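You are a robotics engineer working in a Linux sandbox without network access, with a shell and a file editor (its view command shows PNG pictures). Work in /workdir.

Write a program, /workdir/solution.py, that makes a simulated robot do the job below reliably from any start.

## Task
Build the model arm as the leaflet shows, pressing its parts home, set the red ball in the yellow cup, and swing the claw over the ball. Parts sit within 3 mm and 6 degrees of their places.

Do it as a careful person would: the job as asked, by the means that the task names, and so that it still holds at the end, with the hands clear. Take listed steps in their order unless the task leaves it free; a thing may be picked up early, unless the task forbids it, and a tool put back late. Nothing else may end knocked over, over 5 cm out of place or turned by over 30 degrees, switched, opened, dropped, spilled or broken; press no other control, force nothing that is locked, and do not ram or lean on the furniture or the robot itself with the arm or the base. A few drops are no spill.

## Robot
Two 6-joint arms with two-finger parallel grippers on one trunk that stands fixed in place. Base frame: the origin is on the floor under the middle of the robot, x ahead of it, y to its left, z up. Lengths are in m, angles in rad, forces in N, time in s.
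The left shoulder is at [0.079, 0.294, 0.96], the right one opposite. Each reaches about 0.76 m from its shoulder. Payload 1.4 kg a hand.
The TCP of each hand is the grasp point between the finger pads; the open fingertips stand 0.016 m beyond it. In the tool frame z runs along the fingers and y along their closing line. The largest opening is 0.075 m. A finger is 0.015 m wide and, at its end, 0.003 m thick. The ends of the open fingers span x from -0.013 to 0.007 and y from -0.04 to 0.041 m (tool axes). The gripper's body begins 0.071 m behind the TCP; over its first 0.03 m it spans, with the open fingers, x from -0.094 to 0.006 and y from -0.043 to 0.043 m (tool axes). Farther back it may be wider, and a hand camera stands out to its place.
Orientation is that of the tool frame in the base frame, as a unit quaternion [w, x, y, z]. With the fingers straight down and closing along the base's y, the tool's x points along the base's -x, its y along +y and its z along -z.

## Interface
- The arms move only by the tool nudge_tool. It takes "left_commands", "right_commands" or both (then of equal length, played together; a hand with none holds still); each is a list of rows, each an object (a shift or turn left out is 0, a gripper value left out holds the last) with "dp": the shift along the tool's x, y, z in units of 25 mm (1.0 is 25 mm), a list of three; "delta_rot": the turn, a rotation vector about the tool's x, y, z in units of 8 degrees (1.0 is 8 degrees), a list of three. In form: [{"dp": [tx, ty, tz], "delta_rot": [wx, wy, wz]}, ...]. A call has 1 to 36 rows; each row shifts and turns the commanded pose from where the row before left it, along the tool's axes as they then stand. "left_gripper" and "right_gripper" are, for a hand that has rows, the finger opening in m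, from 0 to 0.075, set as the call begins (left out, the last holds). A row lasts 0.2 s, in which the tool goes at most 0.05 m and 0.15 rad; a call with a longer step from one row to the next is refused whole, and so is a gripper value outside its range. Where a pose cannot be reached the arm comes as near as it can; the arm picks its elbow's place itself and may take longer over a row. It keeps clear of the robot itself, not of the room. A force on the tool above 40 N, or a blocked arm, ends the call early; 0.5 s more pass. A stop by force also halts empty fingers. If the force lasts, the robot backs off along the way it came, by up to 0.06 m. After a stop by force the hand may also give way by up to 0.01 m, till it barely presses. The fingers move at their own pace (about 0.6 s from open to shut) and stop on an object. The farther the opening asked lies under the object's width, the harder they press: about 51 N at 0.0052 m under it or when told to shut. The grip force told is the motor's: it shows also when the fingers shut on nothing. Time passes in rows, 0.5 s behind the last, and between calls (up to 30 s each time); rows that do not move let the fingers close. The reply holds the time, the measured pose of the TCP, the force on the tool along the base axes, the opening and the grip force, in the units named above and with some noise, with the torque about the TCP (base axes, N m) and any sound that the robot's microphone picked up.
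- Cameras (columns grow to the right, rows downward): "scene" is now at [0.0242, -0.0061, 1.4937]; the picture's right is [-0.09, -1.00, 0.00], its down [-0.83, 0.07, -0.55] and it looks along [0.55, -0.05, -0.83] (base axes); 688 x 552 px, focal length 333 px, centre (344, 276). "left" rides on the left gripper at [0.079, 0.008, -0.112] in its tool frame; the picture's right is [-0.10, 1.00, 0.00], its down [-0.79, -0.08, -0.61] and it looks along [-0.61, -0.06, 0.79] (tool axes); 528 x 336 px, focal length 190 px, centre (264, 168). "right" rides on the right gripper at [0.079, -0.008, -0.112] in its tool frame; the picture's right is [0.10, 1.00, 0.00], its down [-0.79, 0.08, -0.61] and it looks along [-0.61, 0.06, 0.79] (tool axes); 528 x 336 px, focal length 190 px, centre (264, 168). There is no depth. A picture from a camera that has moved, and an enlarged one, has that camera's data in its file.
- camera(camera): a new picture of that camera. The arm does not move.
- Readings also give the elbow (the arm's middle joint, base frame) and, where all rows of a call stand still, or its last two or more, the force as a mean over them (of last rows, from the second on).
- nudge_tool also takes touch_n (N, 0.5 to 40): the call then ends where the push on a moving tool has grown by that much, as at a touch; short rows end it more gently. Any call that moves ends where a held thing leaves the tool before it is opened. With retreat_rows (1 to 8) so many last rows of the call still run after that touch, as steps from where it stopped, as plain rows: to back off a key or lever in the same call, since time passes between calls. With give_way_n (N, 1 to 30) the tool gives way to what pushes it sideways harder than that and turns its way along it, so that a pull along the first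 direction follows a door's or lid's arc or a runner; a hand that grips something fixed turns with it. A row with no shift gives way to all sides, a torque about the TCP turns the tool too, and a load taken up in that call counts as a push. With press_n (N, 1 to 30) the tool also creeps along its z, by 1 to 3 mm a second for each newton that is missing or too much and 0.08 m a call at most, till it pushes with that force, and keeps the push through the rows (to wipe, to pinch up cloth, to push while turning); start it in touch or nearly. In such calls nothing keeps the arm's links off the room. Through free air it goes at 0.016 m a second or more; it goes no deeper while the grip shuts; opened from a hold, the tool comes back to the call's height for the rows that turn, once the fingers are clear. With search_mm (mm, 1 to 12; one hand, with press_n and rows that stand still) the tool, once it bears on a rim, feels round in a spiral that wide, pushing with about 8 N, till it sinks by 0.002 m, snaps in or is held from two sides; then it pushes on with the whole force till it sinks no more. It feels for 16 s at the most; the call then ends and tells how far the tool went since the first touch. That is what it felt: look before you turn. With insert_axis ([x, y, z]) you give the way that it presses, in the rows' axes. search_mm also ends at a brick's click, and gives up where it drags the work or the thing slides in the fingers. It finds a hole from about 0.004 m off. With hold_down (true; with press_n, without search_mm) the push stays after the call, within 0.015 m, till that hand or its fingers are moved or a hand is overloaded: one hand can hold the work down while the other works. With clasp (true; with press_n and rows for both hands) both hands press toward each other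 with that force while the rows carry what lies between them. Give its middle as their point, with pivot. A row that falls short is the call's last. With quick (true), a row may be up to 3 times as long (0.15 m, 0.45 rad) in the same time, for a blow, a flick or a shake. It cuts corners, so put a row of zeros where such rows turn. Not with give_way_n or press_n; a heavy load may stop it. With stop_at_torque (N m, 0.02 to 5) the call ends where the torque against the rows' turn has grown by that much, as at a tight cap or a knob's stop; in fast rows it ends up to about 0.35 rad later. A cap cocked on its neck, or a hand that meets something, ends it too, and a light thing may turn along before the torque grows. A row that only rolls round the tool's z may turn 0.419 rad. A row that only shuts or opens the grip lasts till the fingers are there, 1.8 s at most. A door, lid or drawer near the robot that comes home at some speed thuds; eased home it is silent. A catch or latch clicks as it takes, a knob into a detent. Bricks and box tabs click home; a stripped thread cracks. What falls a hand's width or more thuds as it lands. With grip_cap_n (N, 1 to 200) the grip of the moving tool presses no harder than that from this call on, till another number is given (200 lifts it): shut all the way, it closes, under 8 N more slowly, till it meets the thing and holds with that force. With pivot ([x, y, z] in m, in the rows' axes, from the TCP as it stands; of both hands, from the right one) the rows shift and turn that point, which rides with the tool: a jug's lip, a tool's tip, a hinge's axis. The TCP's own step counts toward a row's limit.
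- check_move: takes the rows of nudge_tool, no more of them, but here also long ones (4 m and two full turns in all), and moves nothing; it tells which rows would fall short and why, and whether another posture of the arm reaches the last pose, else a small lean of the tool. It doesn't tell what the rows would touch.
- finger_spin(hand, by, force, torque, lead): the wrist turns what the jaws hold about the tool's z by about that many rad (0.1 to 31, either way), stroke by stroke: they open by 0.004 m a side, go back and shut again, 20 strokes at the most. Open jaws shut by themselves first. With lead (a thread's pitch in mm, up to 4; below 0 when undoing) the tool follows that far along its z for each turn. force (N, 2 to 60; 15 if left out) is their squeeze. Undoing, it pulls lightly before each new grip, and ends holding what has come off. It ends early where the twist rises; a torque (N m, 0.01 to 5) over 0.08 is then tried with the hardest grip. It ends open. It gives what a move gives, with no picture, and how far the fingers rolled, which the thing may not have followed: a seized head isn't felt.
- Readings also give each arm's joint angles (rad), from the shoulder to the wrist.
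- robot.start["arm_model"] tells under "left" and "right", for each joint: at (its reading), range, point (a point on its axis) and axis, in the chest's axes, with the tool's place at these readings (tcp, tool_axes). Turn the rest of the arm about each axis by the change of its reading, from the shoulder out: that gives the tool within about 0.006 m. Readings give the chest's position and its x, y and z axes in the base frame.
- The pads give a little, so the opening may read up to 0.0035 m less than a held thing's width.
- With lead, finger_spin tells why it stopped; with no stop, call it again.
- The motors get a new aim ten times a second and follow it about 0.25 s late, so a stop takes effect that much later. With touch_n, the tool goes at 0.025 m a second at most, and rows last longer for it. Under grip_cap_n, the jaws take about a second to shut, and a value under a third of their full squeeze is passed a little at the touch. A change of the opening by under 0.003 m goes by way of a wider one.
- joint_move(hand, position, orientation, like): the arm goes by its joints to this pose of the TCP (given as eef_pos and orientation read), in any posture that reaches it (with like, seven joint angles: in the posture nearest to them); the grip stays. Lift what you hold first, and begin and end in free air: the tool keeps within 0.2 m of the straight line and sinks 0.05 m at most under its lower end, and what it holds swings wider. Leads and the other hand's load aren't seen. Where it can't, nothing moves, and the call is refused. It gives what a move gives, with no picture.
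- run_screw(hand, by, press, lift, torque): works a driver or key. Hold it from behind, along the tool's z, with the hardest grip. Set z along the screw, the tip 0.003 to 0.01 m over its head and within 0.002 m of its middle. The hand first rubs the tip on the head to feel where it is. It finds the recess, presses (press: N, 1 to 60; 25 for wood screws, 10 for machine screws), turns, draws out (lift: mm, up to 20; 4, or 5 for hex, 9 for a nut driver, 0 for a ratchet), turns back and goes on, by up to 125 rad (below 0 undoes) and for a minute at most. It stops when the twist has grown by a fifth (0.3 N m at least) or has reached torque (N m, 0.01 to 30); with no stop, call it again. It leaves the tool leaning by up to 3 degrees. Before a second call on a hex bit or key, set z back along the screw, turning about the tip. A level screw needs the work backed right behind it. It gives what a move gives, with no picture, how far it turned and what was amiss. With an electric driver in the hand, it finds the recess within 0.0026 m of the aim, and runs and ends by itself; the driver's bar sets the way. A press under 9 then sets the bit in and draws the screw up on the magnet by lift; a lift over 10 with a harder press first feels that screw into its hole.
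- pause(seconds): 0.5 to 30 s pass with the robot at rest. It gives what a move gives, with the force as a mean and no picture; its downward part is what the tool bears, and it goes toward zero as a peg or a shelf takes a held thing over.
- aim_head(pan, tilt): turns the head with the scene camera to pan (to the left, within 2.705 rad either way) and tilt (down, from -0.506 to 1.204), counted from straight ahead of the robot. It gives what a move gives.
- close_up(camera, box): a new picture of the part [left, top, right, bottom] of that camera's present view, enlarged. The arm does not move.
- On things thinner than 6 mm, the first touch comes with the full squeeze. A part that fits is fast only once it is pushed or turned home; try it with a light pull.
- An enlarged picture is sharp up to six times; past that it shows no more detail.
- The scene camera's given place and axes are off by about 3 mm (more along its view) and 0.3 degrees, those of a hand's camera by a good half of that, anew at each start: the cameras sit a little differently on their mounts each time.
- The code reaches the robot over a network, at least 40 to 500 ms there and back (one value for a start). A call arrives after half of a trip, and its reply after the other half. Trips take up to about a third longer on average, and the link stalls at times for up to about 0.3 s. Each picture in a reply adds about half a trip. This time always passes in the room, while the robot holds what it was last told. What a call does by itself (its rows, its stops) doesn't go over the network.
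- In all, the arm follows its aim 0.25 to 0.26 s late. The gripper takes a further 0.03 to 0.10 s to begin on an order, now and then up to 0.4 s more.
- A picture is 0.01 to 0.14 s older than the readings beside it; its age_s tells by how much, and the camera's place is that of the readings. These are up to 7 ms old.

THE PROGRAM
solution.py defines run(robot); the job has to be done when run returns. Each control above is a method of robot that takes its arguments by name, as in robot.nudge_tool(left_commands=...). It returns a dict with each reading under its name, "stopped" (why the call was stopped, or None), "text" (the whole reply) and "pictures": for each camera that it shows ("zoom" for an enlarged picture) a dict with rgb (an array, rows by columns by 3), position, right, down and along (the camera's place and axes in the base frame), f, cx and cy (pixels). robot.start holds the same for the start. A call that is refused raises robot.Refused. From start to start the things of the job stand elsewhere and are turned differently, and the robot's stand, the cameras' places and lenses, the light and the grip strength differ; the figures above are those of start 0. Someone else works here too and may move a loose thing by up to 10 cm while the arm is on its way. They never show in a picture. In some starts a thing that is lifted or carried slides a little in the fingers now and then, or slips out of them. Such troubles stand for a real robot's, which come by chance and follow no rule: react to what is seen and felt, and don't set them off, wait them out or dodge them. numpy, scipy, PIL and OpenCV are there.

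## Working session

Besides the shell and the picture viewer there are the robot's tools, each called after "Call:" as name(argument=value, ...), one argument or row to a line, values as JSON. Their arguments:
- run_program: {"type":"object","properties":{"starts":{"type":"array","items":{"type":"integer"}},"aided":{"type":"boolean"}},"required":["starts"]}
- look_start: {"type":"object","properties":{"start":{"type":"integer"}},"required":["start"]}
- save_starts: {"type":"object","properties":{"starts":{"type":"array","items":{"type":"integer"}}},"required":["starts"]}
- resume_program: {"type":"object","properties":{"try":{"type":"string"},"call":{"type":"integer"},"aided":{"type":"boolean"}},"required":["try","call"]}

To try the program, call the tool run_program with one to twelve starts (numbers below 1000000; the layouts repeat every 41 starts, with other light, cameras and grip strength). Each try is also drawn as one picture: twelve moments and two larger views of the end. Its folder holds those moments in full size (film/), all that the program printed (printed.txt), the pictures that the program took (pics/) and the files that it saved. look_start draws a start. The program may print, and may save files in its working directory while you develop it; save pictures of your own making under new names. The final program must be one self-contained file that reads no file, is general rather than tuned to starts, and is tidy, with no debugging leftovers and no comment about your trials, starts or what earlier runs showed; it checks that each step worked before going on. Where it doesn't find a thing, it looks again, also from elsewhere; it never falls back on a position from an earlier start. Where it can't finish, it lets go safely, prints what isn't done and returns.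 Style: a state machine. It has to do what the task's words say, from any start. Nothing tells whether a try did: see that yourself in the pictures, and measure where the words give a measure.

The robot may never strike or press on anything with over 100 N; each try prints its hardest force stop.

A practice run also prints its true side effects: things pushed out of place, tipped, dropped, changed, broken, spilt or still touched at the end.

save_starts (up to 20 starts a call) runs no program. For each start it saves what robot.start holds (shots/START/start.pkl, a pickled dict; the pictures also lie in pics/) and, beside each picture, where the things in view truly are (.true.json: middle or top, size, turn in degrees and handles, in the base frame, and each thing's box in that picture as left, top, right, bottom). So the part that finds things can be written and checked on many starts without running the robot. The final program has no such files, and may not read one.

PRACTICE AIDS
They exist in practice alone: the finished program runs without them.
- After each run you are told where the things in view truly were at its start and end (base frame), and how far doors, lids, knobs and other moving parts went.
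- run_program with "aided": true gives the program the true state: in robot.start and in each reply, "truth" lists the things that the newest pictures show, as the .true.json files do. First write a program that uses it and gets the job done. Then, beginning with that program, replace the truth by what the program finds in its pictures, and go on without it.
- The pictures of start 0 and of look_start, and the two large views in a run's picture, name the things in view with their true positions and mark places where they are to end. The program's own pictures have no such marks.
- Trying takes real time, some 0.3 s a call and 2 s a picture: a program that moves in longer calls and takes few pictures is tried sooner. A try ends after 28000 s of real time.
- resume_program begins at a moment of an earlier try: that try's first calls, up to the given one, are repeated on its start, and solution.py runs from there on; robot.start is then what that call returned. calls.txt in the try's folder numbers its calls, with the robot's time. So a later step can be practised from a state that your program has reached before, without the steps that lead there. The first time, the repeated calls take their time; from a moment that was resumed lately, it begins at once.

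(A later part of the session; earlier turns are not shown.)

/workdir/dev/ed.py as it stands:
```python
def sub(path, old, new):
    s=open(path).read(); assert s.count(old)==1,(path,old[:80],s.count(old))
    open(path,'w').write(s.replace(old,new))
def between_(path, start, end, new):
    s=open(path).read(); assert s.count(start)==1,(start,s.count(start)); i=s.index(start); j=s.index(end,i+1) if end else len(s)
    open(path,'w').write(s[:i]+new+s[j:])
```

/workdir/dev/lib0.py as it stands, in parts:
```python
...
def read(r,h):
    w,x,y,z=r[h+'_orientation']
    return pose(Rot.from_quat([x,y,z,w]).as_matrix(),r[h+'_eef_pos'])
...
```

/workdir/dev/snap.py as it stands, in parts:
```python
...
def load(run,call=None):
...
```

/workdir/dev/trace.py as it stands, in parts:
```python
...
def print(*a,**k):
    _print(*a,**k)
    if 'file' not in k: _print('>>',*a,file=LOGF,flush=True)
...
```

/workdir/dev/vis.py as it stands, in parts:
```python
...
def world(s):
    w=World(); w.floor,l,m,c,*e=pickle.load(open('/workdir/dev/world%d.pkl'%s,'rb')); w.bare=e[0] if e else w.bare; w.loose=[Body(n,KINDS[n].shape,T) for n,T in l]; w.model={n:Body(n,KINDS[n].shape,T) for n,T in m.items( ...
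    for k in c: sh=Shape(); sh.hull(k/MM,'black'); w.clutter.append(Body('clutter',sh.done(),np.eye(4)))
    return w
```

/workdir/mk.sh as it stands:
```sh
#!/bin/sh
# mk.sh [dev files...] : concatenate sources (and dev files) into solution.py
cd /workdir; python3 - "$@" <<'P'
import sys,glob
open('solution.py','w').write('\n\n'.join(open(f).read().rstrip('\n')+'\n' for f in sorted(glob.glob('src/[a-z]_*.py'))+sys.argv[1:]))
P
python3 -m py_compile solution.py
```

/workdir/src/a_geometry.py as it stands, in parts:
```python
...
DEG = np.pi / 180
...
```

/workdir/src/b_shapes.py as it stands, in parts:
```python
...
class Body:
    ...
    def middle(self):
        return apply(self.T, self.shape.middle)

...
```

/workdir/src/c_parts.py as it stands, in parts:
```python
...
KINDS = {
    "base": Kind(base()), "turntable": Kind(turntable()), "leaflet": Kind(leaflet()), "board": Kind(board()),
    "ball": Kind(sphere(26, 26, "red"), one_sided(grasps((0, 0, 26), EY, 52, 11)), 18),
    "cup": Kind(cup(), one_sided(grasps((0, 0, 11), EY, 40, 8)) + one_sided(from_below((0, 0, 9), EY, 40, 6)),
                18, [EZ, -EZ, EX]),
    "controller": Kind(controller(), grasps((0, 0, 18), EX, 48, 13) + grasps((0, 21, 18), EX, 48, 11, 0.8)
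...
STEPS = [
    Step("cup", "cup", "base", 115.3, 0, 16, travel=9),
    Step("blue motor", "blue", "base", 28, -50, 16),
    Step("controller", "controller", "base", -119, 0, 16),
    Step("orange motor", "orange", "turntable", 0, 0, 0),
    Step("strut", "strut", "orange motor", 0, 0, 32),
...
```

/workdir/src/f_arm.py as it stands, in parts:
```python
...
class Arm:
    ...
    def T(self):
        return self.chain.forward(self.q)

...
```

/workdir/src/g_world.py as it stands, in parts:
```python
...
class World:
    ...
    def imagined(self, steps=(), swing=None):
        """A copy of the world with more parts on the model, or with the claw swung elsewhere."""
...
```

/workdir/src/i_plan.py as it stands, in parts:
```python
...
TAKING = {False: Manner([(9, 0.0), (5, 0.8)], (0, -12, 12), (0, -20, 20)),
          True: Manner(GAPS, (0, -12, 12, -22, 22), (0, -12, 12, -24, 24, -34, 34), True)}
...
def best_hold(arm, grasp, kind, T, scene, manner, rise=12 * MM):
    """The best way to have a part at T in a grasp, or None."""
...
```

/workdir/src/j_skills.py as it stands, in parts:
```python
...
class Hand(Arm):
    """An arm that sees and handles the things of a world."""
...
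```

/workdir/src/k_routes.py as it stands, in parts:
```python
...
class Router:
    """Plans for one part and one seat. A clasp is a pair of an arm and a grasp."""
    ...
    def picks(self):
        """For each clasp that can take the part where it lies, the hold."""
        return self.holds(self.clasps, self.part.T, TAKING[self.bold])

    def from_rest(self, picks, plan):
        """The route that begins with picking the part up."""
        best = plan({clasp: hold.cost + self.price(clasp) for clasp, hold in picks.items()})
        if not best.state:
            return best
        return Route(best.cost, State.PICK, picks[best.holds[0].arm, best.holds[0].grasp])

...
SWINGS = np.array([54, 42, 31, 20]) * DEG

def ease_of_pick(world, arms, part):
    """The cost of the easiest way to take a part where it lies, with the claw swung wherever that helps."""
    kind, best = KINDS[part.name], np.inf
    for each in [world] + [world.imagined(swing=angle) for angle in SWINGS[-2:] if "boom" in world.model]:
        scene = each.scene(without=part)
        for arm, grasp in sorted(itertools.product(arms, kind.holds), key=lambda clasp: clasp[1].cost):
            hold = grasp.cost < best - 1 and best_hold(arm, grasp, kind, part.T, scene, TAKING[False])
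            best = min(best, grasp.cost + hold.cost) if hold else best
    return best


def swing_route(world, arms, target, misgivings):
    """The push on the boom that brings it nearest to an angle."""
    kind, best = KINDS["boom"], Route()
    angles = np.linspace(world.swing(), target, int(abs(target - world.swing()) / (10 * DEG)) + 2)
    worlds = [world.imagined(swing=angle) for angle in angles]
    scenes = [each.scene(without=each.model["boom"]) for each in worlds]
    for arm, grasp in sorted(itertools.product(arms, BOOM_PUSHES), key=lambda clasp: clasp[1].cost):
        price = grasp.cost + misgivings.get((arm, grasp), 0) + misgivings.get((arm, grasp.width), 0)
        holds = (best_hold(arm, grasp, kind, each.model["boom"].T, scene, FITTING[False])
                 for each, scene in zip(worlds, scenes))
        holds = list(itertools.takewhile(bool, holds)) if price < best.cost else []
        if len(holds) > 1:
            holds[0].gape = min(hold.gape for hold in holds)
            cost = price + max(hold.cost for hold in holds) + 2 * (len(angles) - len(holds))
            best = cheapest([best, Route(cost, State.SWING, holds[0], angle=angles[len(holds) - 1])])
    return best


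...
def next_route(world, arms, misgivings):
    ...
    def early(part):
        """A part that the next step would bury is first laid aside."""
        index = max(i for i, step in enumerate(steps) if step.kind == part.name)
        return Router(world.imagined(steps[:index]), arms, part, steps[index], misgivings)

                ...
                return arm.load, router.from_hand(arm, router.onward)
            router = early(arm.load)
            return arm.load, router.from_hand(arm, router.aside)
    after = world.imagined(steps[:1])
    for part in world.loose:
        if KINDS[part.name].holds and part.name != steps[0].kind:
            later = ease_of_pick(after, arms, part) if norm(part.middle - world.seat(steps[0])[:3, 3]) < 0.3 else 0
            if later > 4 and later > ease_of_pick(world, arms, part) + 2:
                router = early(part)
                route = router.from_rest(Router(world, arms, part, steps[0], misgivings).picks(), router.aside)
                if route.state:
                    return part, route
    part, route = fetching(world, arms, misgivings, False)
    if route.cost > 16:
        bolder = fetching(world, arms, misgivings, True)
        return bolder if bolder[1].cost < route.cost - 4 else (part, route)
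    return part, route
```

```bash
cd /workdir; export OMP_NUM_THREADS=1 OPENBLAS_NUM_THREADS=1; cat dev/snap.py; cat > /tmp/t1.py <<'EOF'
__name__='x'
exec(open('dev/snap.py').read())
class R: pass
s=12
r=R(); r.start=pickle.load(open('shots/%d/start.pkl'%s,'rb')); w=world(s); arms=[Hand(r,h,w) for h in('left','right')]
print([(b.name,b.middle.round(3)) for b in w.loose], w.model['base'].T[:3,3])
for j in [b for b in w.loose if b.name=='jaw']:
    for n in (0,5,6,9):
      for sw in (55,20):
        ww=w.imagined(STEPS[:n],sw*DEG); ww.loose=[b for b in w.loose if b.name in('board','leaflet','jaw','ball')]
        for bold in (False,True):
            p=Router(ww,arms,j,STEPS[9],{},bold).picks()
            print(j.middle.round(3),n,sw,bold,len(p),sorted(round(h.cost+g.cost,1) for (a,g),h in p.items())[:4])
EOF
python3 /tmp/t1.py
```

```text
exec(open('dev/vis.py').read())
class R: pass
def desc(h):
    T=h.T; return '%s(%.0f,%.0f,%.0f)t%.0f/g%.0f%s c%.1f'%(h.arm.hand[0].upper(),*(h.part[:2,3]*1000),(h.part[2,3]-.74)*1000,np.degrees(np.arccos(-T[2,2])),h.gape*1000,'L' if norm(gap(h.T,h.part@h.grasp.T)[3:])>.02 else '',h.cost)
def load(run,call=None):
    n=int(run.split('start')[1]); r=R(); r.start=pickle.load(open('shots/%d/start.pkl'%(n if os.path.exists('shots/%d'%n) else 0),'rb'))
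    S=pickle.load(open('runs/%s/rec.pkl'%run,'rb'))[2]; sn=pickle.loads([s for c,s in S if call is None or c<=call][-1]); w=World()
    w.floor=sn['floor']; w.loose=[Body(n,KINDS[n].shape,T) for n,T in sn['loose']]; w.model={k:Body(n,KINDS[n].shape,T) for k,(n,T) in sn['model'].items()}
    for k in sn['clutter']: sh=Shape(); sh.hull(k/MM,'black'); w.clutter.append(Body('clutter',sh.done(),np.eye(4)))
    w.bare=np.unpackbits(sn['bare'])[:w.bare.size].reshape(w.bare.shape)>0 if 'bare' in sn else world(n).bare
    hands=[Hand(r,s,w) for s in('left','right')]; hands[0].partner,hands[1].partner=hands[::-1]
    for h,d in zip(hands,sn['hands']):
        for k,v in d.items():
            if k not in('load','grasp'): setattr(h,k,v)
        h.chain.shift,h.chain.bias=h.error[12:],h.error[:6]
        if d['load']:
            h.load=Body(d['load'],KINDS[d['load']].shape,np.eye(4)); w.carried.append(h.load); T,wd,f=d['grasp']; h.grasp=Grasp(T,wd,0,f)
    return w,hands
def summary(H,arms): return ' '.join('%s %d best %.1f'%(a.hand[0],sum(c[0] is a for c in H),min([h.cost+c[1].cost for c,h in H.items() if c[0] is a]+[99])) for a in arms)
def why(w,arms):
    st=w.to_do()[0]; print(st.name,'seat',(w.seat(st)[:3,3]*1000).round(),'bias',[np.degrees(a.chain.bias).round(1) for a in arms])
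    for p in w.loose:
        if p.name==st.kind:
            ro=Router(w,arms,p,st,{}); t=time.time(); P=ro.picks(); M=ro.mounts(ro.clasps); M={c:r.holds[0] for c,r in M.items()}
            rt=ro.from_rest(P,ro.onward)
            print('  part',(p.middle*1000).round(),'up',p.T[2,:3].round(2),'picks',summary(P,arms),'| mounts',summary(M,arms),'| route %.1f'%rt.cost,'%.0fs'%(time.time()-t))
if __name__=='__main__':
    for a in sys.argv[1:]:
        run,_,c=a.partition(':'); print('##',a); w,arms=load(run,int(c) if c else None); why(w,arms)
[('leaflet', array([0.73, 0.07, 0.87])), ('board', array([0.55, 0.18, 0.77])), ('ball', array([ 0.56, -0.41,  0.77])), ('cup', array([0.56, 0.16, 0.76])), ('controller', array([0.58, 0.33, 0.76])), ('boom', array([0.48, 0.26, 0.77])), ('strut', array([0.61, 0.15, 0.79])), ('orange', array([0.55, 0.24, 0.77])), ('green', array([0.48, 0.09, 0.76])), ('blue', array([0.61, 0.28, 0.76])), ('weight', array([ 0.42, -0.19,  0.75])), ('weight', array([ 0.43, -0.02,  0.75])), ('jaw', array([0.53, 0.04, 0.76])), ('jaw', array([ 0.7 , -0.2 ,  0.75]))] [ 0.55 -0.21  0.74]
[0.53 0.04 0.76] 0 55 False 25 [np.float64(2.1), np.float64(2.2), np.float64(2.4), np.float64(2.6)]
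[0.53 0.04 0.76] 0 55 True 50 [np.float64(2.1), np.float64(2.2), np.float64(2.4), np.float64(2.6)]
[0.53 0.04 0.76] 0 20 False 25 [np.float64(2.1), np.float64(2.2), np.float64(2.4), np.float64(2.6)]
[0.53 0.04 0.76] 0 20 True 50 [np.float64(2.1), np.float64(2.2), np.float64(2.4), np.float64(2.6)]
[0.53 0.04 0.76] 5 55 False 25 [np.float64(2.1), np.float64(2.2), np.float64(2.4), np.float64(2.6)]
[0.53 0.04 0.76] 5 55 True 48 [np.float64(2.1), np.float64(2.2), np.float64(2.4), np.float64(2.6)]
[0.53 0.04 0.76] 5 20 False 25 [np.float64(2.1), np.float64(2.2), np.float64(2.4), np.float64(2.6)]
[0.53 0.04 0.76] 5 20 True 48 [np.float64(2.1), np.float64(2.2), np.float64(2.4), np.float64(2.6)]
[0.53 0.04 0.76] 6 55 False 25 [np.float64(2.1), np.float64(2.2), np.float64(2.4), np.float64(2.6)]
[0.53 0.04 0.76] 6 55 True 48 [np.float64(2.1), np.float64(2.2), np.float64(2.4), np.float64(2.6)]
[0.53 0.04 0.76] 6 20 False 25 [np.float64(2.1), np.float64(2.2), np.float64(2.4), np.float64(2.6)]
[0.53 0.04 0.76] 6 20 True 48 [np.float64(2.1), np.float64(2.2), np.float64(2.4), np.float64(2.6)]
[0.53 0.04 0.76] 9 55 False 25 [np.float64(2.1), np.float64(2.2), np.float64(2.4), np.float64(2.6)]
[0.53 0.04 0.76] 9 55 True 48 [np.float64(2.1), np.float64(2.2), np.float64(2.4), np.float64(2.6)]
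[0.53 0.04 0.76] 9 20 False 25 [np.float64(2.1), np.float64(2.2), np.float64(2.4), np.float64(2.6)]
[0.53 0.04 0.76] 9 20 True 48 [np.float64(2.1), np.float64(2.2), np.float64(2.4), np.float64(2.6)]
[ 0.7  -0.2   0.75] 0 55 False 0 []
[ 0.7  -0.2   0.75] 0 55 True 17 [np.float64(4.7), np.float64(4.9), np.float64(5.4), np.float64(5.5)]
[ 0.7  -0.2   0.75] 0 20 False 0 []
[ 0.7  -0.2   0.75] 0 20 True 17 [np.float64(4.7), np.float64(4.9), np.float64(5.4), np.float64(5.5)]
[ 0.7  -0.2   0.75] 5 55 False 0 []
[ 0.7  -0.2   0.75] 5 55 True 6 [np.float64(5.5), np.float64(6.5), np.float64(7.6), np.float64(7.9)]
[ 0.7  -0.2   0.75] 5 20 False 0 []
[ 0.7  -0.2   0.75] 5 20 True 11 [np.float64(5.5), np.float64(6.5), np.float64(6.6), np.float64(6.7)]
[ 0.7  -0.2   0.75] 6 55 False 0 []
[ 0.7  -0.2   0.75] 6 55 True 0 []
[ 0.7  -0.2   0.75] 6 20 False 0 []
[ 0.7  -0.2   0.75] 6 20 True 0 []
[ 0.7  -0.2   0.75] 9 55 False 0 []
[ 0.7  -0.2   0.75] 9 55 True 0 []
[ 0.7  -0.2   0.75] 9 20 False 0 []
[ 0.7  -0.2   0.75] 9 20 True 0 []
```

```bash
cd /workdir; export OMP_NUM_THREADS=1 OPENBLAS_NUM_THREADS=1; cat > /tmp/e3.py <<'EOF'
exec(open('dev/ed.py').read())
P='src/k_routes.py'
between_(P,'def ease_of_pick(','def swing_route(','''def ease_of_pick(world, arms, part):
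    """The cost of the easiest way to take a part where it lies, with the claw swung wherever that helps."""
    kind, best = KINDS[part.name], np.inf
    worlds = [world] + [world.imagined(swing=angle) for angle in SWINGS[-2:] if "boom" in world.model]
    for bold, scene in itertools.product((False, True), [each.scene(without=part) for each in worlds]):
        for arm, grasp in sorted(itertools.product(arms, kind.holds), key=lambda clasp: clasp[1].cost):
            price = grasp.cost + 3 * bold
            hold = price < best - 1 and best_hold(arm, grasp, kind, part.T, scene, TAKING[bold])
            best = min(best, price + hold.cost) if hold else best
    return best


''')
sub(P,'''                router = early(part)
                route = router.from_rest(Router(world, arms, part, steps[0], misgivings).picks(), router.aside)
                if route.state:
                    return part, route
''','''                router = early(part)
                for bold in (False, True):
                    picks = Router(world, arms, part, steps[0], misgivings, bold).picks()
                    route = router.from_rest(picks, router.aside)
                    if route.state:
                        return part, route
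''')
EOF
python3 /tmp/e3.py; ./mk.sh dev/trace.py; (LIM=9 timeout 560 python3 dev/t_plan.py 12 13 15 18 1 > /tmp/p1.txt 2>&1 &  LIM=9 timeout 560 python3 dev/t_plan.py 3 4 5 8 9 > /tmp/p2.txt 2>&1; wait); cat /tmp/p1.txt /tmp/p2.txt
```

```text
== start 12
26.0 boom PICK:jaw R(679,-191,13)t43/g34L c7.4 STAG:jaw R(547,142,18)t41/g34 c0.6 PICK L(481,296,5)t20/g38 c1.0 HAND L(508,0,130)t45/g32 c0.0 R(508,0,130)t27/g38 c0.0 MOUN R(570,-176,135)t44/g38 c0.2 27s
9.8 right ja PICK L(547,142,18)t19/g28L c2.1 HAND L(498,70,160)t47/g22 c0.0 R(498,70,160)t73/g42 c0.0 MOUN R(596,-316,151)t38/g42 c0.1 12s
total 96s 106 MB
== start 13
total 17s 107 MB
== start 15
14.7 right ja SWIN R(452,-179,135)t20/g38 c0.1 to 20 PICK R(623,-237,13)t25/g26L c2.0 STAG R(394,174,18)t27/g26 c1.0 PICK L(394,174,18)t11/g28 c1.2 HAND L(385,70,160)t36/g22 c0.0 R(385,70,160)t60/g42 c0.0 MOUN R(476,-320,151)t10/g42 c0.1 50s
total 116s 108 MB
== start 18
total 74s 109 MB
== start 1
9.8 left jaw PICK L(410,-91,18)t17/g25 c0.6 HAND L(460,70,160)t31/g19 c0.0 R(460,70,160)t79/g42 c0.0 MOUN R(567,-291,151)t20/g42 c1.3 55s
12.6 right ja SWIN R(497,-407,135)t21/g42 c0.1 to 42 PICK R(531,-275,13)t41/g34 c0.1 STAG R(467,82,18)t41/g34 c0.1 PICK L(467,82,18)t11/g29 c1.1 HAND L(470,0,130)t44/g23 c0.0 R(470,0,130)t46/g42 c0.0 MOUN R(613,-334,151)t38/g42 c0.3 46s
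total 136s 110 MB
== start 3
total 79s 106 MB
== start 4
9.5 boom PICK L(475,246,5)t38/g38 c0.3 HAND L(473,70,160)t32/g32 c0.0 R(473,70,160)t51/g38 c0.0 MOUN R(487,-273,135)t38/g38 c0.1 5s
total 26s 107 MB
== start 5
9.4 left jaw PICK L(323,-85,15)t19/g28L c3.0 HAND L(393,70,160)t55/g22 c0.0 R(393,70,160)t37/g42 c0.0 MOUN R(580,-237,151)t30/g42 c0.7 45s
14.7 right ja PICK R(589,-311,13)t11/g25L c2.7 STAG R(395,142,18)t11/g25 c0.5 PICK L(395,142,18)t11/g28 c1.2 HAND L(393,70,160)t43/g22 c0.0 R(393,70,160)t61/g42 c0.0 MOUN R(565,-259,151)t30/g42 c0.2 48s
total 118s 107 MB
== start 8
16.4 strut PICK:jaw R(635,-215,13)t27/g34 c0.3 STAG:jaw R(469,138,19)t27/g26 c2.2 PICK R(481,90,5)t38/g38 c0.1 MOUN R(463,-173,60)t38/g38 c0.2 18s
9.5 right ja PICK L(370,-16,13)t15/g25L c1.8 HAND L(426,70,160)t37/g19 c0.0 R(426,70,160)t57/g42 c0.0 MOUN R(589,-272,151)t38/g42 c0.2 17s
total 107s 109 MB
== start 9
19.5 boom PICK:jaw R(638,-197,13)t34/g34L c1.6 STAG:jaw R(489,158,18)t33/g26 c2.4 PICK L(430,348,5)t0/g38 c0.2 STAG L(474,352,5)t0/g38 c0.1 PICK L(474,352,5)t44/g38 c0.2 MOUN L(518,-125,135)t44/g38 c0.1 21s
total 89s 109 MB
```

```bash
cd /workdir; export OMP_NUM_THREADS=1 OPENBLAS_NUM_THREADS=1; cp -r src bak/src023; (LIM=9 nohup python3 dev/t_plan.py 10 14 16 17 19 > /tmp/p3.txt 2>&1 &) 
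```

```text
(no output)
```

Call:
run_program(
  starts=[0,2,6,7,11,12,13,15,18,1,5,16],
)

```text
start 0: the program ran to its end; ended at 1277 s after 720 calls; force stops 0; side effects: none; picture: runs/023_start0/film.png
truly, at the start (base frame, m): arm base middle [0.517, -0.199, 0.753], turned -85.0 degrees; counterweight middle [0.419, 0.149, 0.745], turned 146.0 degrees; claw jaw middle [0.602, 0.028, 0.779], turned -90.0 degrees; counterweight middle [0.474, 0.013, 0.75], turned -90.0 degrees; claw jaw middle [0.427, 0.033, 0.757], turned 38.0 degrees; red ball middle [0.512, -0.41, 0.766], turned -107.0 degrees; arm controller middle [0.575, 0.33, 0.761], turned -90.0 degrees; blue-hub motor middle [0.606, 0.242, 0.761], turned -90.0 degrees; ball cup middle [0.545, 0.155, 0.755], turned -90.0 degrees; orange-hub motor middle [0.554, 0.239, 0.766], turned -90.0 degrees; slanted strut middle [0.608, 0.147, 0.787], turned -90.0 degrees; boom middle [0.476, 0.252, 0.767], turned -90.0 degrees; green-hub motor middle [0.472, 0.087, 0.761], turned -90.0 degrees; turntable middle [0.514, -0.154, 0.766], turned to 0.0 degrees (shut 0.0, open 100.0); arm parts board middle [0.54, 0.18, 0.774], turned -90.0 degrees; arm leaflet middle [0.745, 0.068, 0.873], turned -90.0 degrees
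truly, at the end (base frame, m): arm base middle [0.517, -0.199, 0.753], turned -85.0 degrees; counterweight middle [0.51, -0.13, 0.897], turned 77.0 degrees; claw jaw middle [0.551, -0.312, 0.873], turned -86.0 degrees; counterweight middle [0.511, -0.13, 0.908], turned -175.0 degrees; claw jaw middle [0.499, -0.316, 0.873], turned 94.0 degrees; red ball middle [0.526, -0.314, 0.797], turned -81.0 degrees; arm controller middle [0.507, -0.081, 0.772], turned -85.0 degrees; blue-hub motor middle [0.469, -0.231, 0.772], turned -85.0 degrees; ball cup middle [0.526, -0.314, 0.766], turned -95.0 degrees; orange-hub motor middle [0.513, -0.154, 0.789], turned -88.0 degrees; slanted strut middle [0.514, -0.163, 0.843], turned -87.0 degrees; boom middle [0.518, -0.22, 0.897], turned -86.0 degrees; green-hub motor middle [0.516, -0.199, 0.907], turned -86.0 degrees; main keyboard first control key middle [0.437, -0.519, 0.757], slid to -0.0 (shut 0.0, open 0.004); main keyboard first system key middle [0.443, -0.542, 0.757], slid to -0.0 (shut 0.0, open 0.004); main keyboard first alt key middle [0.45, -0.565, 0.757], slid to -0.0 (shut 0.0, open 0.004)
truly, parts that move: turntable turns from 0 (shut) to 100 (open) degrees: 0 at the start, 0 to 57.9 on the way, 57.9 at the end; main keyboard first control key slides from 0 (shut) to 4 (open) mm: -0 at the start, -0 to -0 on the way, -0 at the end; main keyboard first shift key slides from 0 (shut) to 4 (open) mm: -0 at the start, -0 to -0 on the way, -0 at the end; main keyboard letter a key slides from 0 (shut) to 4 (open) mm: -0 at the start, -0 to -0 on the way, -0 at the end; main keyboard first system key slides from 0 (shut) to 4 (open) mm: -0 at the start, -0 to -0 on the way, -0 at the end; main keyboard first alt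 key slides from 0 (shut) to 4 (open) mm: -0 at the start, -0 to -0 on the way, -0 at the end; main keyboard escape key slides from 0 (shut) to 4 (open) mm: -0 at the start, -0 to -0 on the way, -0 at the end; main keyboard grave key slides from 0 (shut) to 4 (open) mm: -0 at the start, -0 to -0 on the way, -0 at the end
The cup is in place.
The blue motor is in place.
The controller is in place.
The orange motor is in place.
The strut is in place.
The boom is in place.
The lower counterweight is in place.
The upper counterweight is in place.
The green motor is in place.
The left jaw is in place.
Trouble: the jaw does not show as it was seen.
Trouble: the right jaw does not go home.
Trouble: the right jaw does not show on its seat.
The right jaw is in place.
The ball is in place.
The model is built, and the claw stands 0.7 degrees off the cup.
calls 720, time 1273, cpu 258

start 2: the program ran to its end; ended at 1101 s after 623 calls; force stops 0; side effects: none; picture: runs/023_start2/film.png
truly, at the start (base frame, m): arm base middle [0.512, -0.297, 0.753], turned -92.0 degrees; counterweight middle [0.594, -0.024, 0.75], turned 47.0 degrees; claw jaw middle [0.602, -0.072, 0.779], turned -90.0 degrees; counterweight middle [0.419, -0.052, 0.745], turned 21.0 degrees; claw jaw middle [0.654, -0.324, 0.751], turned -170.0 degrees; red ball middle [0.593, -0.517, 0.766], turned -97.0 degrees; arm controller middle [0.575, 0.23, 0.761], turned -90.0 degrees; blue-hub motor middle [0.724, 0.21, 0.763], turned 178.0 degrees; ball cup middle [0.545, 0.055, 0.755], turned -90.0 degrees; orange-hub motor middle [0.54, 0.142, 0.766], turned -90.0 degrees; slanted strut middle [0.608, 0.047, 0.787], turned -90.0 degrees; boom middle [0.476, 0.152, 0.767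], turned -90.0 degrees; green-hub motor middle [0.514, -0.015, 0.761], turned -131.0 degrees; turntable middle [0.514, -0.252, 0.766], turned to 0.0 degrees (shut 0.0, open 100.0); arm parts board middle [0.54, 0.08, 0.774], turned -90.0 degrees
truly, at the end (base frame, m): arm base middle [0.512, -0.297, 0.753], turned -92.0 degrees; counterweight middle [0.514, -0.227, 0.908], turned -4.0 degrees; claw jaw middle [0.532, -0.413, 0.873], turned -92.0 degrees; counterweight middle [0.514, -0.227, 0.897], turned -50.0 degrees; claw jaw middle [0.481, -0.411, 0.873], turned 88.0 degrees; red ball middle [0.508, -0.412, 0.797], turned -90.0 degrees; arm controller middle [0.516, -0.178, 0.772], turned -92.0 degrees; blue-hub motor middle [0.461, -0.323, 0.772], turned -93.0 degrees; ball cup middle [0.508, -0.412, 0.766], turned -122.0 degrees; orange-hub motor middle [0.514, -0.252, 0.789], turned -92.0 degrees; slanted strut middle [0.513, -0.26, 0.843], turned -93.0 degrees; boom middle [0.51, -0.318, 0.897], turned -92.0 degrees; green-hub motor middle [0.511, -0.297, 0.907], turned -92.0 degrees; main keyboard first control key middle [0.437, -0.619, 0.757], slid to -0.0 (shut 0.0, open 0.004); main keyboard first system key middle [0.443, -0.642, 0.757], slid to -0.0 (shut 0.0, open 0.004); main keyboard first shift key middle [0.458, -0.623, 0.757], slid to -0.0 (shut 0.0, open 0.004)
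truly, parts that move: turntable turns from 0 (shut) to 100 (open) degrees: 0 at the start, 0 to 57.8 on the way, 55.5 at the end; main keyboard first control key slides from 0 (shut) to 4 (open) mm: -0 at the start, -0 to -0 on the way, -0 at the end; main keyboard first system key slides from 0 (shut) to 4 (open) mm: -0 at the start, -0 to -0 on the way, -0 at the end; main keyboard first shift key slides from 0 (shut) to 4 (open) mm: -0 at the start, -0 to -0 on the way, -0 at the end; main keyboard escape key slides from 0 (shut) to 4 (open) mm: -0 at the start, -0 to -0 on the way, -0 at the end; main keyboard grave key slides from 0 (shut) to 4 (open) mm: -0 at the start, -0 to -0 on the way, -0 at the end; main keyboard first alt key slides from 0 (shut) to 4 (open) mm: -0 at the start, -0 to -0 on the way, -0 at the end; spare mouse second button slides from 0 (shut) to 1 (open) mm: -0 at the start, -0 to -0 on the way, -0 at the end
The cup is in place.
The blue motor is in place.
The controller is in place.
The orange motor is in place.
The strut is in place.
The boom is in place.
The lower counterweight is in place.
The upper counterweight is in place.
The green motor is in place.
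The left jaw is in place.
The right jaw is in place.
The ball is in place.
The model is built, and the claw stands 0.6 degrees off the cup.
calls 623, time 1099, cpu 255

start 6: the program ran to its end; ended at 1252 s after 590 calls; force stops 0; side effects: none; picture: runs/023_start6/film.png
truly, at the start (base frame, m): arm base middle [0.448, -0.3, 0.753], turned -92.0 degrees; counterweight middle [0.58, 0.215, 0.745], turned 24.0 degrees; claw jaw middle [0.556, -0.326, 0.751], turned -121.0 degrees; counterweight middle [0.43, -0.047, 0.75], turned 21.0 degrees; claw jaw middle [0.518, -0.086, 0.757], turned -167.0 degrees; red ball middle [0.423, -0.512, 0.766], turned -104.0 degrees; arm controller middle [0.459, 0.22, 0.761], turned -88.0 degrees; blue-hub motor middle [0.489, 0.078, 0.761], turned 92.0 degrees; ball cup middle [0.436, 0.044, 0.755], turned -88.0 degrees; orange-hub motor middle [0.427, 0.13, 0.766], turned -88.0 degrees; slanted strut middle [0.498, -0.01, 0.787], turned 116.0 degrees; boom middle [0.363, 0.138, 0.767], turned -88.0 degrees; green-hub motor middle [0.365, -0.027, 0.761], turned -88.0 degrees; turntable middle [0.45, -0.255, 0.766], turned to 0.0 degrees (shut 0.0, open 100.0); arm parts board middle [0.43, 0.068, 0.774], turned -88.0 degrees; arm leaflet middle [0.645, -0.032, 0.873], turned -90.0 degrees
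truly, at the end (base frame, m): arm base middle [0.448, -0.3, 0.753], turned -92.0 degrees; counterweight middle [0.451, -0.231, 0.908], turned -52.0 degrees; claw jaw middle [0.47, -0.416, 0.873], turned -92.0 degrees; counterweight middle [0.451, -0.23, 0.897], turned -87.0 degrees; claw jaw middle [0.419, -0.415, 0.873], turned 88.0 degrees; red ball middle [0.444, -0.415, 0.797], turned -135.0 degrees; arm controller middle [0.452, -0.181, 0.772], turned -92.0 degrees; blue-hub motor middle [0.397, -0.327, 0.772], turned -92.0 degrees; ball cup middle [0.444, -0.415, 0.766], turned -82.0 degrees; orange-hub motor middle [0.449, -0.255, 0.789], turned -91.0 degrees; slanted strut middle [0.449, -0.264, 0.843], turned -91.0 degrees; boom middle [0.448, -0.321, 0.897], turned -92.0 degrees; green-hub motor middle [0.448, -0.3, 0.907], turned -92.0 degrees; main keyboard first control key middle [0.337, -0.619, 0.757], slid to -0.0 (shut 0.0, open 0.004); main keyboard first system key middle [0.343, -0.642, 0.757], slid to -0.0 (shut 0.0, open 0.004); main keyboard first shift key middle [0.358, -0.623, 0.757], slid to -0.0 (shut 0.0, open 0.004)
truly, parts that move: turntable turns from 0 (shut) to 100 (open) degrees: 0 at the start, 0 to 55.4 on the way, 54.4 at the end; main keyboard caps lock key slides from 0 (shut) to 4 (open) mm: -0 at the start, -0 to -0 on the way, -0 at the end; main keyboard tab key slides from 0 (shut) to 4 (open) mm: -0 at the start, -0 to -0 on the way, -0 at the end; main keyboard letter q key slides from 0 (shut) to 4 (open) mm: -0 at the start, -0 to -0 on the way, -0 at the end; main keyboard first control key slides from 0 (shut) to 4 (open) mm: -0 at the start, -0 to -0 on the way, -0 at the end; main keyboard first system key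 slides from 0 (shut) to 4 (open) mm: -0 at the start, -0 to -0 on the way, -0 at the end; main keyboard first alt key slides from 0 (shut) to 4 (open) mm: -0 at the start, -0 to -0 on the way, -0 at the end; main keyboard first shift key slides from 0 (shut) to 4 (open) mm: -0 at the start, -0 to -0 on the way, -0 at the end
The cup is in place.
The blue motor is in place.
The controller is in place.
The orange motor is in place.
The strut is in place.
The boom is in place.
Trouble: the weight does not show as it was seen.
The lower counterweight is in place.
The upper counterweight is in place.
The green motor is in place.
The left jaw is in place.
The right jaw is in place.
The ball is in place.
The model is built, and the claw stands 0.1 degrees off the cup.
calls 590, time 1249, cpu 494

start 7: the program ran to its end; ended at 1346 s after 803 calls; force stops 0; side effects: none; picture: runs/023_start7/film.png
truly, at the start (base frame, m): arm base middle [0.435, -0.3, 0.753], turned -90.0 degrees; counterweight middle [0.44, -0.029, 0.75], turned -31.0 degrees; claw jaw middle [0.414, 0.053, 0.756], turned -113.0 degrees; counterweight middle [0.319, -0.357, 0.745], turned 6.0 degrees; claw jaw middle [0.576, -0.348, 0.751], turned -6.0 degrees; arm controller middle [0.466, 0.22, 0.761], turned -91.0 degrees; blue-hub motor middle [0.495, 0.132, 0.761], turned -91.0 degrees; ball cup middle [0.307, -0.02, 0.75], turned 12.0 degrees; orange-hub motor middle [0.429, 0.133, 0.766], turned -91.0 degrees; slanted strut middle [0.496, 0.037, 0.787], turned -91.0 degrees; boom middle [0.365, 0.144, 0.767], turned -91.0 degrees; green-hub motor middle [0.359, -0.021, 0.761], turned -91.0 degrees; turntable middle [0.435, -0.255, 0.766], turned to 0.0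 degrees (shut 0.0, open 100.0); main keyboard grave key middle [0.409, -0.596, 0.757], slid to -0.0 (shut 0.0, open 0.004); main keyboard escape key middle [0.435, -0.589, 0.757], slid to -0.0 (shut 0.0, open 0.004); main keyboard tab key middle [0.392, -0.606, 0.757], slid to -0.0 (shut 0.0, open 0.004)
truly, at the end (base frame, m): arm base middle [0.435, -0.3, 0.753], turned -90.0 degrees; counterweight middle [0.435, -0.231, 0.908], turned -156.0 degrees; claw jaw middle [0.46, -0.415, 0.873], turned -90.0 degrees; counterweight middle [0.435, -0.23, 0.897], turned -46.0 degrees; claw jaw middle [0.409, -0.415, 0.873], turned 90.0 degrees; red ball middle [0.435, -0.415, 0.797], turned -106.0 degrees; arm controller middle [0.435, -0.181, 0.772], turned -90.0 degrees; blue-hub motor middle [0.385, -0.328, 0.772], turned -90.0 degrees; ball cup middle [0.435, -0.415, 0.766], turned 3.0 degrees; orange-hub motor middle [0.435, -0.255, 0.789], turned -90.0 degrees; slanted strut middle [0.435, -0.264, 0.843], turned -90.0 degrees; boom middle [0.435, -0.321, 0.897], turned -90.0 degrees; green-hub motor middle [0.435, -0.3, 0.907], turned -90.0 degrees; main keyboard first control key middle [0.337, -0.619, 0.757], slid to -0.0 (shut 0.0, open 0.004); main keyboard first system key middle [0.343, -0.642, 0.757], slid to -0.0 (shut 0.0, open 0.004); main keyboard first shift key middle [0.358, -0.623, 0.757], slid to -0.0 (shut 0.0, open 0.004)
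truly, parts that move: turntable turns from 0 (shut) to 100 (open) degrees: 0 at the start, 0 to 56.4 on the way, 55.7 at the end; main keyboard grave key slides from 0 (shut) to 4 (open) mm: -0 at the start, -0 to -0 on the way, -0 at the end; main keyboard escape key slides from 0 (shut) to 4 (open) mm: -0 at the start, -0 to -0 on the way, -0 at the end; main keyboard tab key slides from 0 (shut) to 4 (open) mm: -0 at the start, -0 to -0 on the way, -0 at the end; main keyboard first control key slides from 0 (shut) to 4 (open) mm: -0 at the start, -0 to -0 on the way, -0 at the end; main keyboard first system key slides from 0 (shut) to 4 (open) mm: -0 at the start, -0 to -0 on the way, -0 at the end; main keyboard first shift key slides from 0 (shut) to 4 (open) mm: -0 at the start, -0 to -0 on the way, -0 at the end; main keyboard first alt key slides from 0 (shut) to 4 (open) mm: -0 at the start, -0 to -0 on the way, -0 at the end
The cup is in place.
The blue motor is in place.
The controller is in place.
The orange motor is in place.
Trouble: the strut does not go home.
Trouble: the strut does not go home.
The strut is in place.
The boom is in place.
The lower counterweight is in place.
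The upper counterweight is in place.
The green motor is in place.
The left jaw is in place.
Trouble: the jaw does not show as it was seen.
The right jaw is in place.
The ball is in place.
The model is built, and the claw stands 0.3 degrees off the cup.
calls 803, time 1344, cpu 263

start 11: the program ran to its end; ended at 1140 s after 641 calls; force stops 0; side effects: none; picture: runs/023_start11/film.png
truly, at the start (base frame, m): arm base middle [0.428, -0.194, 0.753], turned -87.0 degrees; counterweight middle [0.488, 0.074, 0.75], turned 176.0 degrees; claw jaw middle [0.575, -0.233, 0.751], turned -120.0 degrees; counterweight middle [0.374, 0.013, 0.75], turned -90.0 degrees; claw jaw middle [0.326, 0.078, 0.754], turned 0.0 degrees; red ball middle [0.395, -0.406, 0.766], turned -112.0 degrees; arm controller middle [0.475, 0.33, 0.761], turned -90.0 degrees; blue-hub motor middle [0.573, 0.349, 0.756], turned -143.0 degrees; ball cup middle [0.445, 0.155, 0.755], turned -90.0 degrees; orange-hub motor middle [0.44, 0.242, 0.766], turned -90.0 degrees; slanted strut middle [0.509, 0.008, 0.788], turned -119.0 degrees; boom middle [0.376, 0.252, 0.767], turned -90.0 degrees; green-hub motor middle [0.321, 0.174, 0.756], turned -91.0 degrees; arm parts board middle [0.44, 0.18, 0.774], turned -90.0 degrees; turntable middle [0.425, -0.149, 0.766], turned to 0.0 degrees (shut 0.0, open 100.0); arm leaflet middle [0.645, 0.068, 0.873], turned -90.0 degrees
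truly, at the end (base frame, m): arm base middle [0.427, -0.194, 0.753], turned -87.0 degrees; counterweight middle [0.423, -0.124, 0.908], turned 149.0 degrees; claw jaw middle [0.407, -0.311, 0.873], turned 93.0 degrees; counterweight middle [0.423, -0.125, 0.897], turned -176.0 degrees; claw jaw middle [0.458, -0.308, 0.873], turned -87.0 degrees; red ball middle [0.434, -0.309, 0.797], turned -127.0 degrees; arm controller middle [0.42, -0.075, 0.772], turned -87.0 degrees; blue-hub motor middle [0.379, -0.225, 0.772], turned -87.0 degrees; ball cup middle [0.434, -0.309, 0.766], turned -140.0 degrees; orange-hub motor middle [0.425, -0.149, 0.789], turned -87.0 degrees; slanted strut middle [0.425, -0.158, 0.843], turned -88.0 degrees; boom middle [0.428, -0.215, 0.897], turned -87.0 degrees; green-hub motor middle [0.427, -0.194, 0.907], turned -87.0 degrees; main keyboard first alt key middle [0.35, -0.565, 0.757], slid to -0.0 (shut 0.0, open 0.004); main keyboard first system key middle [0.343, -0.542, 0.757], slid to -0.0 (shut 0.0, open 0.004); main keyboard first control key middle [0.337, -0.519, 0.757], slid to -0.0 (shut 0.0, open 0.004)
truly, parts that move: turntable turns from 0 (shut) to 100 (open) degrees: 0 at the start, 0 to 55.7 on the way, 55.1 at the end; main keyboard first system key slides from 0 (shut) to 4 (open) mm: -0 at the start, -0 to -0 on the way, -0 at the end; main keyboard first alt key slides from 0 (shut) to 4 (open) mm: -0 at the start, -0 to -0 on the way, -0 at the end; main keyboard first control key slides from 0 (shut) to 4 (open) mm: -0 at the start, -0 to -0 on the way, -0 at the end; main keyboard escape key slides from 0 (shut) to 4 (open) mm: -0 at the start, -0 to -0 on the way, -0 at the end; main keyboard grave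 key slides from 0 (shut) to 4 (open) mm: -0 at the start, -0 to -0 on the way, -0 at the end; main keyboard function one key slides from 0 (shut) to 4 (open) mm: -0 at the start, -0 to -0 on the way, -0 at the end; spare mouse second button slides from 0 (shut) to 1 (open) mm: -0 at the start, -0 to -0 on the way, -0 at the end
The cup is in place.
The blue motor is in place.
The controller is in place.
Trouble: the orange does not show as it was seen.
The orange motor is in place.
The strut is in place.
The boom is in place.
The lower counterweight is in place.
The upper counterweight is in place.
The green motor is in place.
Trouble: the left jaw does not go home.
The left jaw is in place.
Trouble: there is no free way for the right arm.
The right jaw is in place.
The ball is in place.
The model is built, and the claw stands 0.6 degrees off the cup.
calls 641, time 1138, cpu 248

start 12: the program ran to its end; ended at 1041 s after 583 calls; force stops 0; side effects: none; picture: runs/023_start12/film.png
truly, at the start (base frame, m): arm base middle [0.544, -0.209, 0.753], turned -88.0 degrees; counterweight middle [0.421, -0.021, 0.745], turned 165.0 degrees; claw jaw middle [0.695, -0.199, 0.751], turned 112.0 degrees; counterweight middle [0.419, -0.19, 0.745], turned 64.0 degrees; claw jaw middle [0.522, 0.042, 0.756], turned -147.0 degrees; red ball middle [0.551, -0.414, 0.766], turned -99.0 degrees; arm controller middle [0.575, 0.33, 0.761], turned -90.0 degrees; blue-hub motor middle [0.6, 0.272, 0.761], turned 6.0 degrees; ball cup middle [0.552, 0.159, 0.755], turned -40.0 degrees; orange-hub motor middle [0.54, 0.242, 0.766], turned -90.0 degrees; slanted strut middle [0.608, 0.147, 0.787], turned -90.0 degrees; boom middle [0.476, 0.252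, 0.767], turned -90.0 degrees; green-hub motor middle [0.472, 0.087, 0.761], turned -90.0 degrees; main keyboard first control key middle [0.437, -0.519, 0.757], slid to -0.0 (shut 0.0, open 0.004); main keyboard first system key middle [0.443, -0.542, 0.757], slid to -0.0 (shut 0.0, open 0.004); main keyboard first shift key middle [0.458, -0.523, 0.757], slid to -0.0 (shut 0.0, open 0.004)
truly, at the end (base frame, m): arm base middle [0.544, -0.209, 0.753], turned -88.0 degrees; counterweight middle [0.542, -0.139, 0.908], turned 94.0 degrees; claw jaw middle [0.521, -0.325, 0.873], turned 92.0 degrees; counterweight middle [0.542, -0.139, 0.897], turned 12.0 degrees; claw jaw middle [0.573, -0.323, 0.873], turned -88.0 degrees; red ball middle [0.547, -0.324, 0.797], turned -100.0 degrees; arm controller middle [0.54, -0.09, 0.772], turned -89.0 degrees; blue-hub motor middle [0.495, -0.238, 0.772], turned -88.0 degrees; ball cup middle [0.547, -0.324, 0.766], turned 72.0 degrees; orange-hub motor middle [0.542, -0.164, 0.789], turned -88.0 degrees; slanted strut middle [0.543, -0.173, 0.843], turned -88.0 degrees; boom middle [0.544, -0.23, 0.897], turned -88.0 degrees; green-hub motor middle [0.544, -0.209, 0.907], turned -89.0 degrees; main keyboard first control key middle [0.437, -0.519, 0.757], slid to -0.0 (shut 0.0, open 0.004); main keyboard first system key middle [0.443, -0.542, 0.757], slid to -0.0 (shut 0.0, open 0.004); main keyboard first alt key middle [0.45, -0.565, 0.757], slid to -0.0 (shut 0.0, open 0.004)
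truly, parts that move: main keyboard first control key slides from 0 (shut) to 4 (open) mm: -0 at the start, -0 to -0 on the way, -0 at the end; main keyboard first system key slides from 0 (shut) to 4 (open) mm: -0 at the start, -0 to -0 on the way, -0 at the end; main keyboard first shift key slides from 0 (shut) to 4 (open) mm: -0 at the start, -0 to -0 on the way, -0 at the end; main keyboard first alt key slides from 0 (shut) to 4 (open) mm: -0 at the start, -0 to -0 on the way, -0 at the end; turntable turns from 0 (shut) to 100 (open) degrees: 0 at the start, 0 to 55.2 on the way, 55.2 at the end; main keyboard escape key slides from 0 (shut) to 4 (open) mm: -0 at the start, -0 to -0 on the way, -0 at the end; main keyboard grave key slides from 0 (shut) to 4 (open) mm: -0 at the start, -0 to -0 on the way, -0 at the end; spare mouse second button slides from 0 (shut) to 1 (open) mm: -0 at the start, -0 to -0 on the way, -0 at the end
The cup is in place.
The blue motor is in place.
The controller is in place.
The orange motor is in place.
The strut is in place.
The boom is in place.
The lower counterweight is in place.
The upper counterweight is in place.
The green motor is in place.
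The left jaw is in place.
The right jaw is in place.
The ball is in place.
The model is built, and the claw stands 0.2 degrees off the cup.
calls 583, time 1037, cpu 159

start 13: the program ran to its end; ended at 678 s after 426 calls; force stops 0; side effects: none; picture: runs/023_start13/film.png
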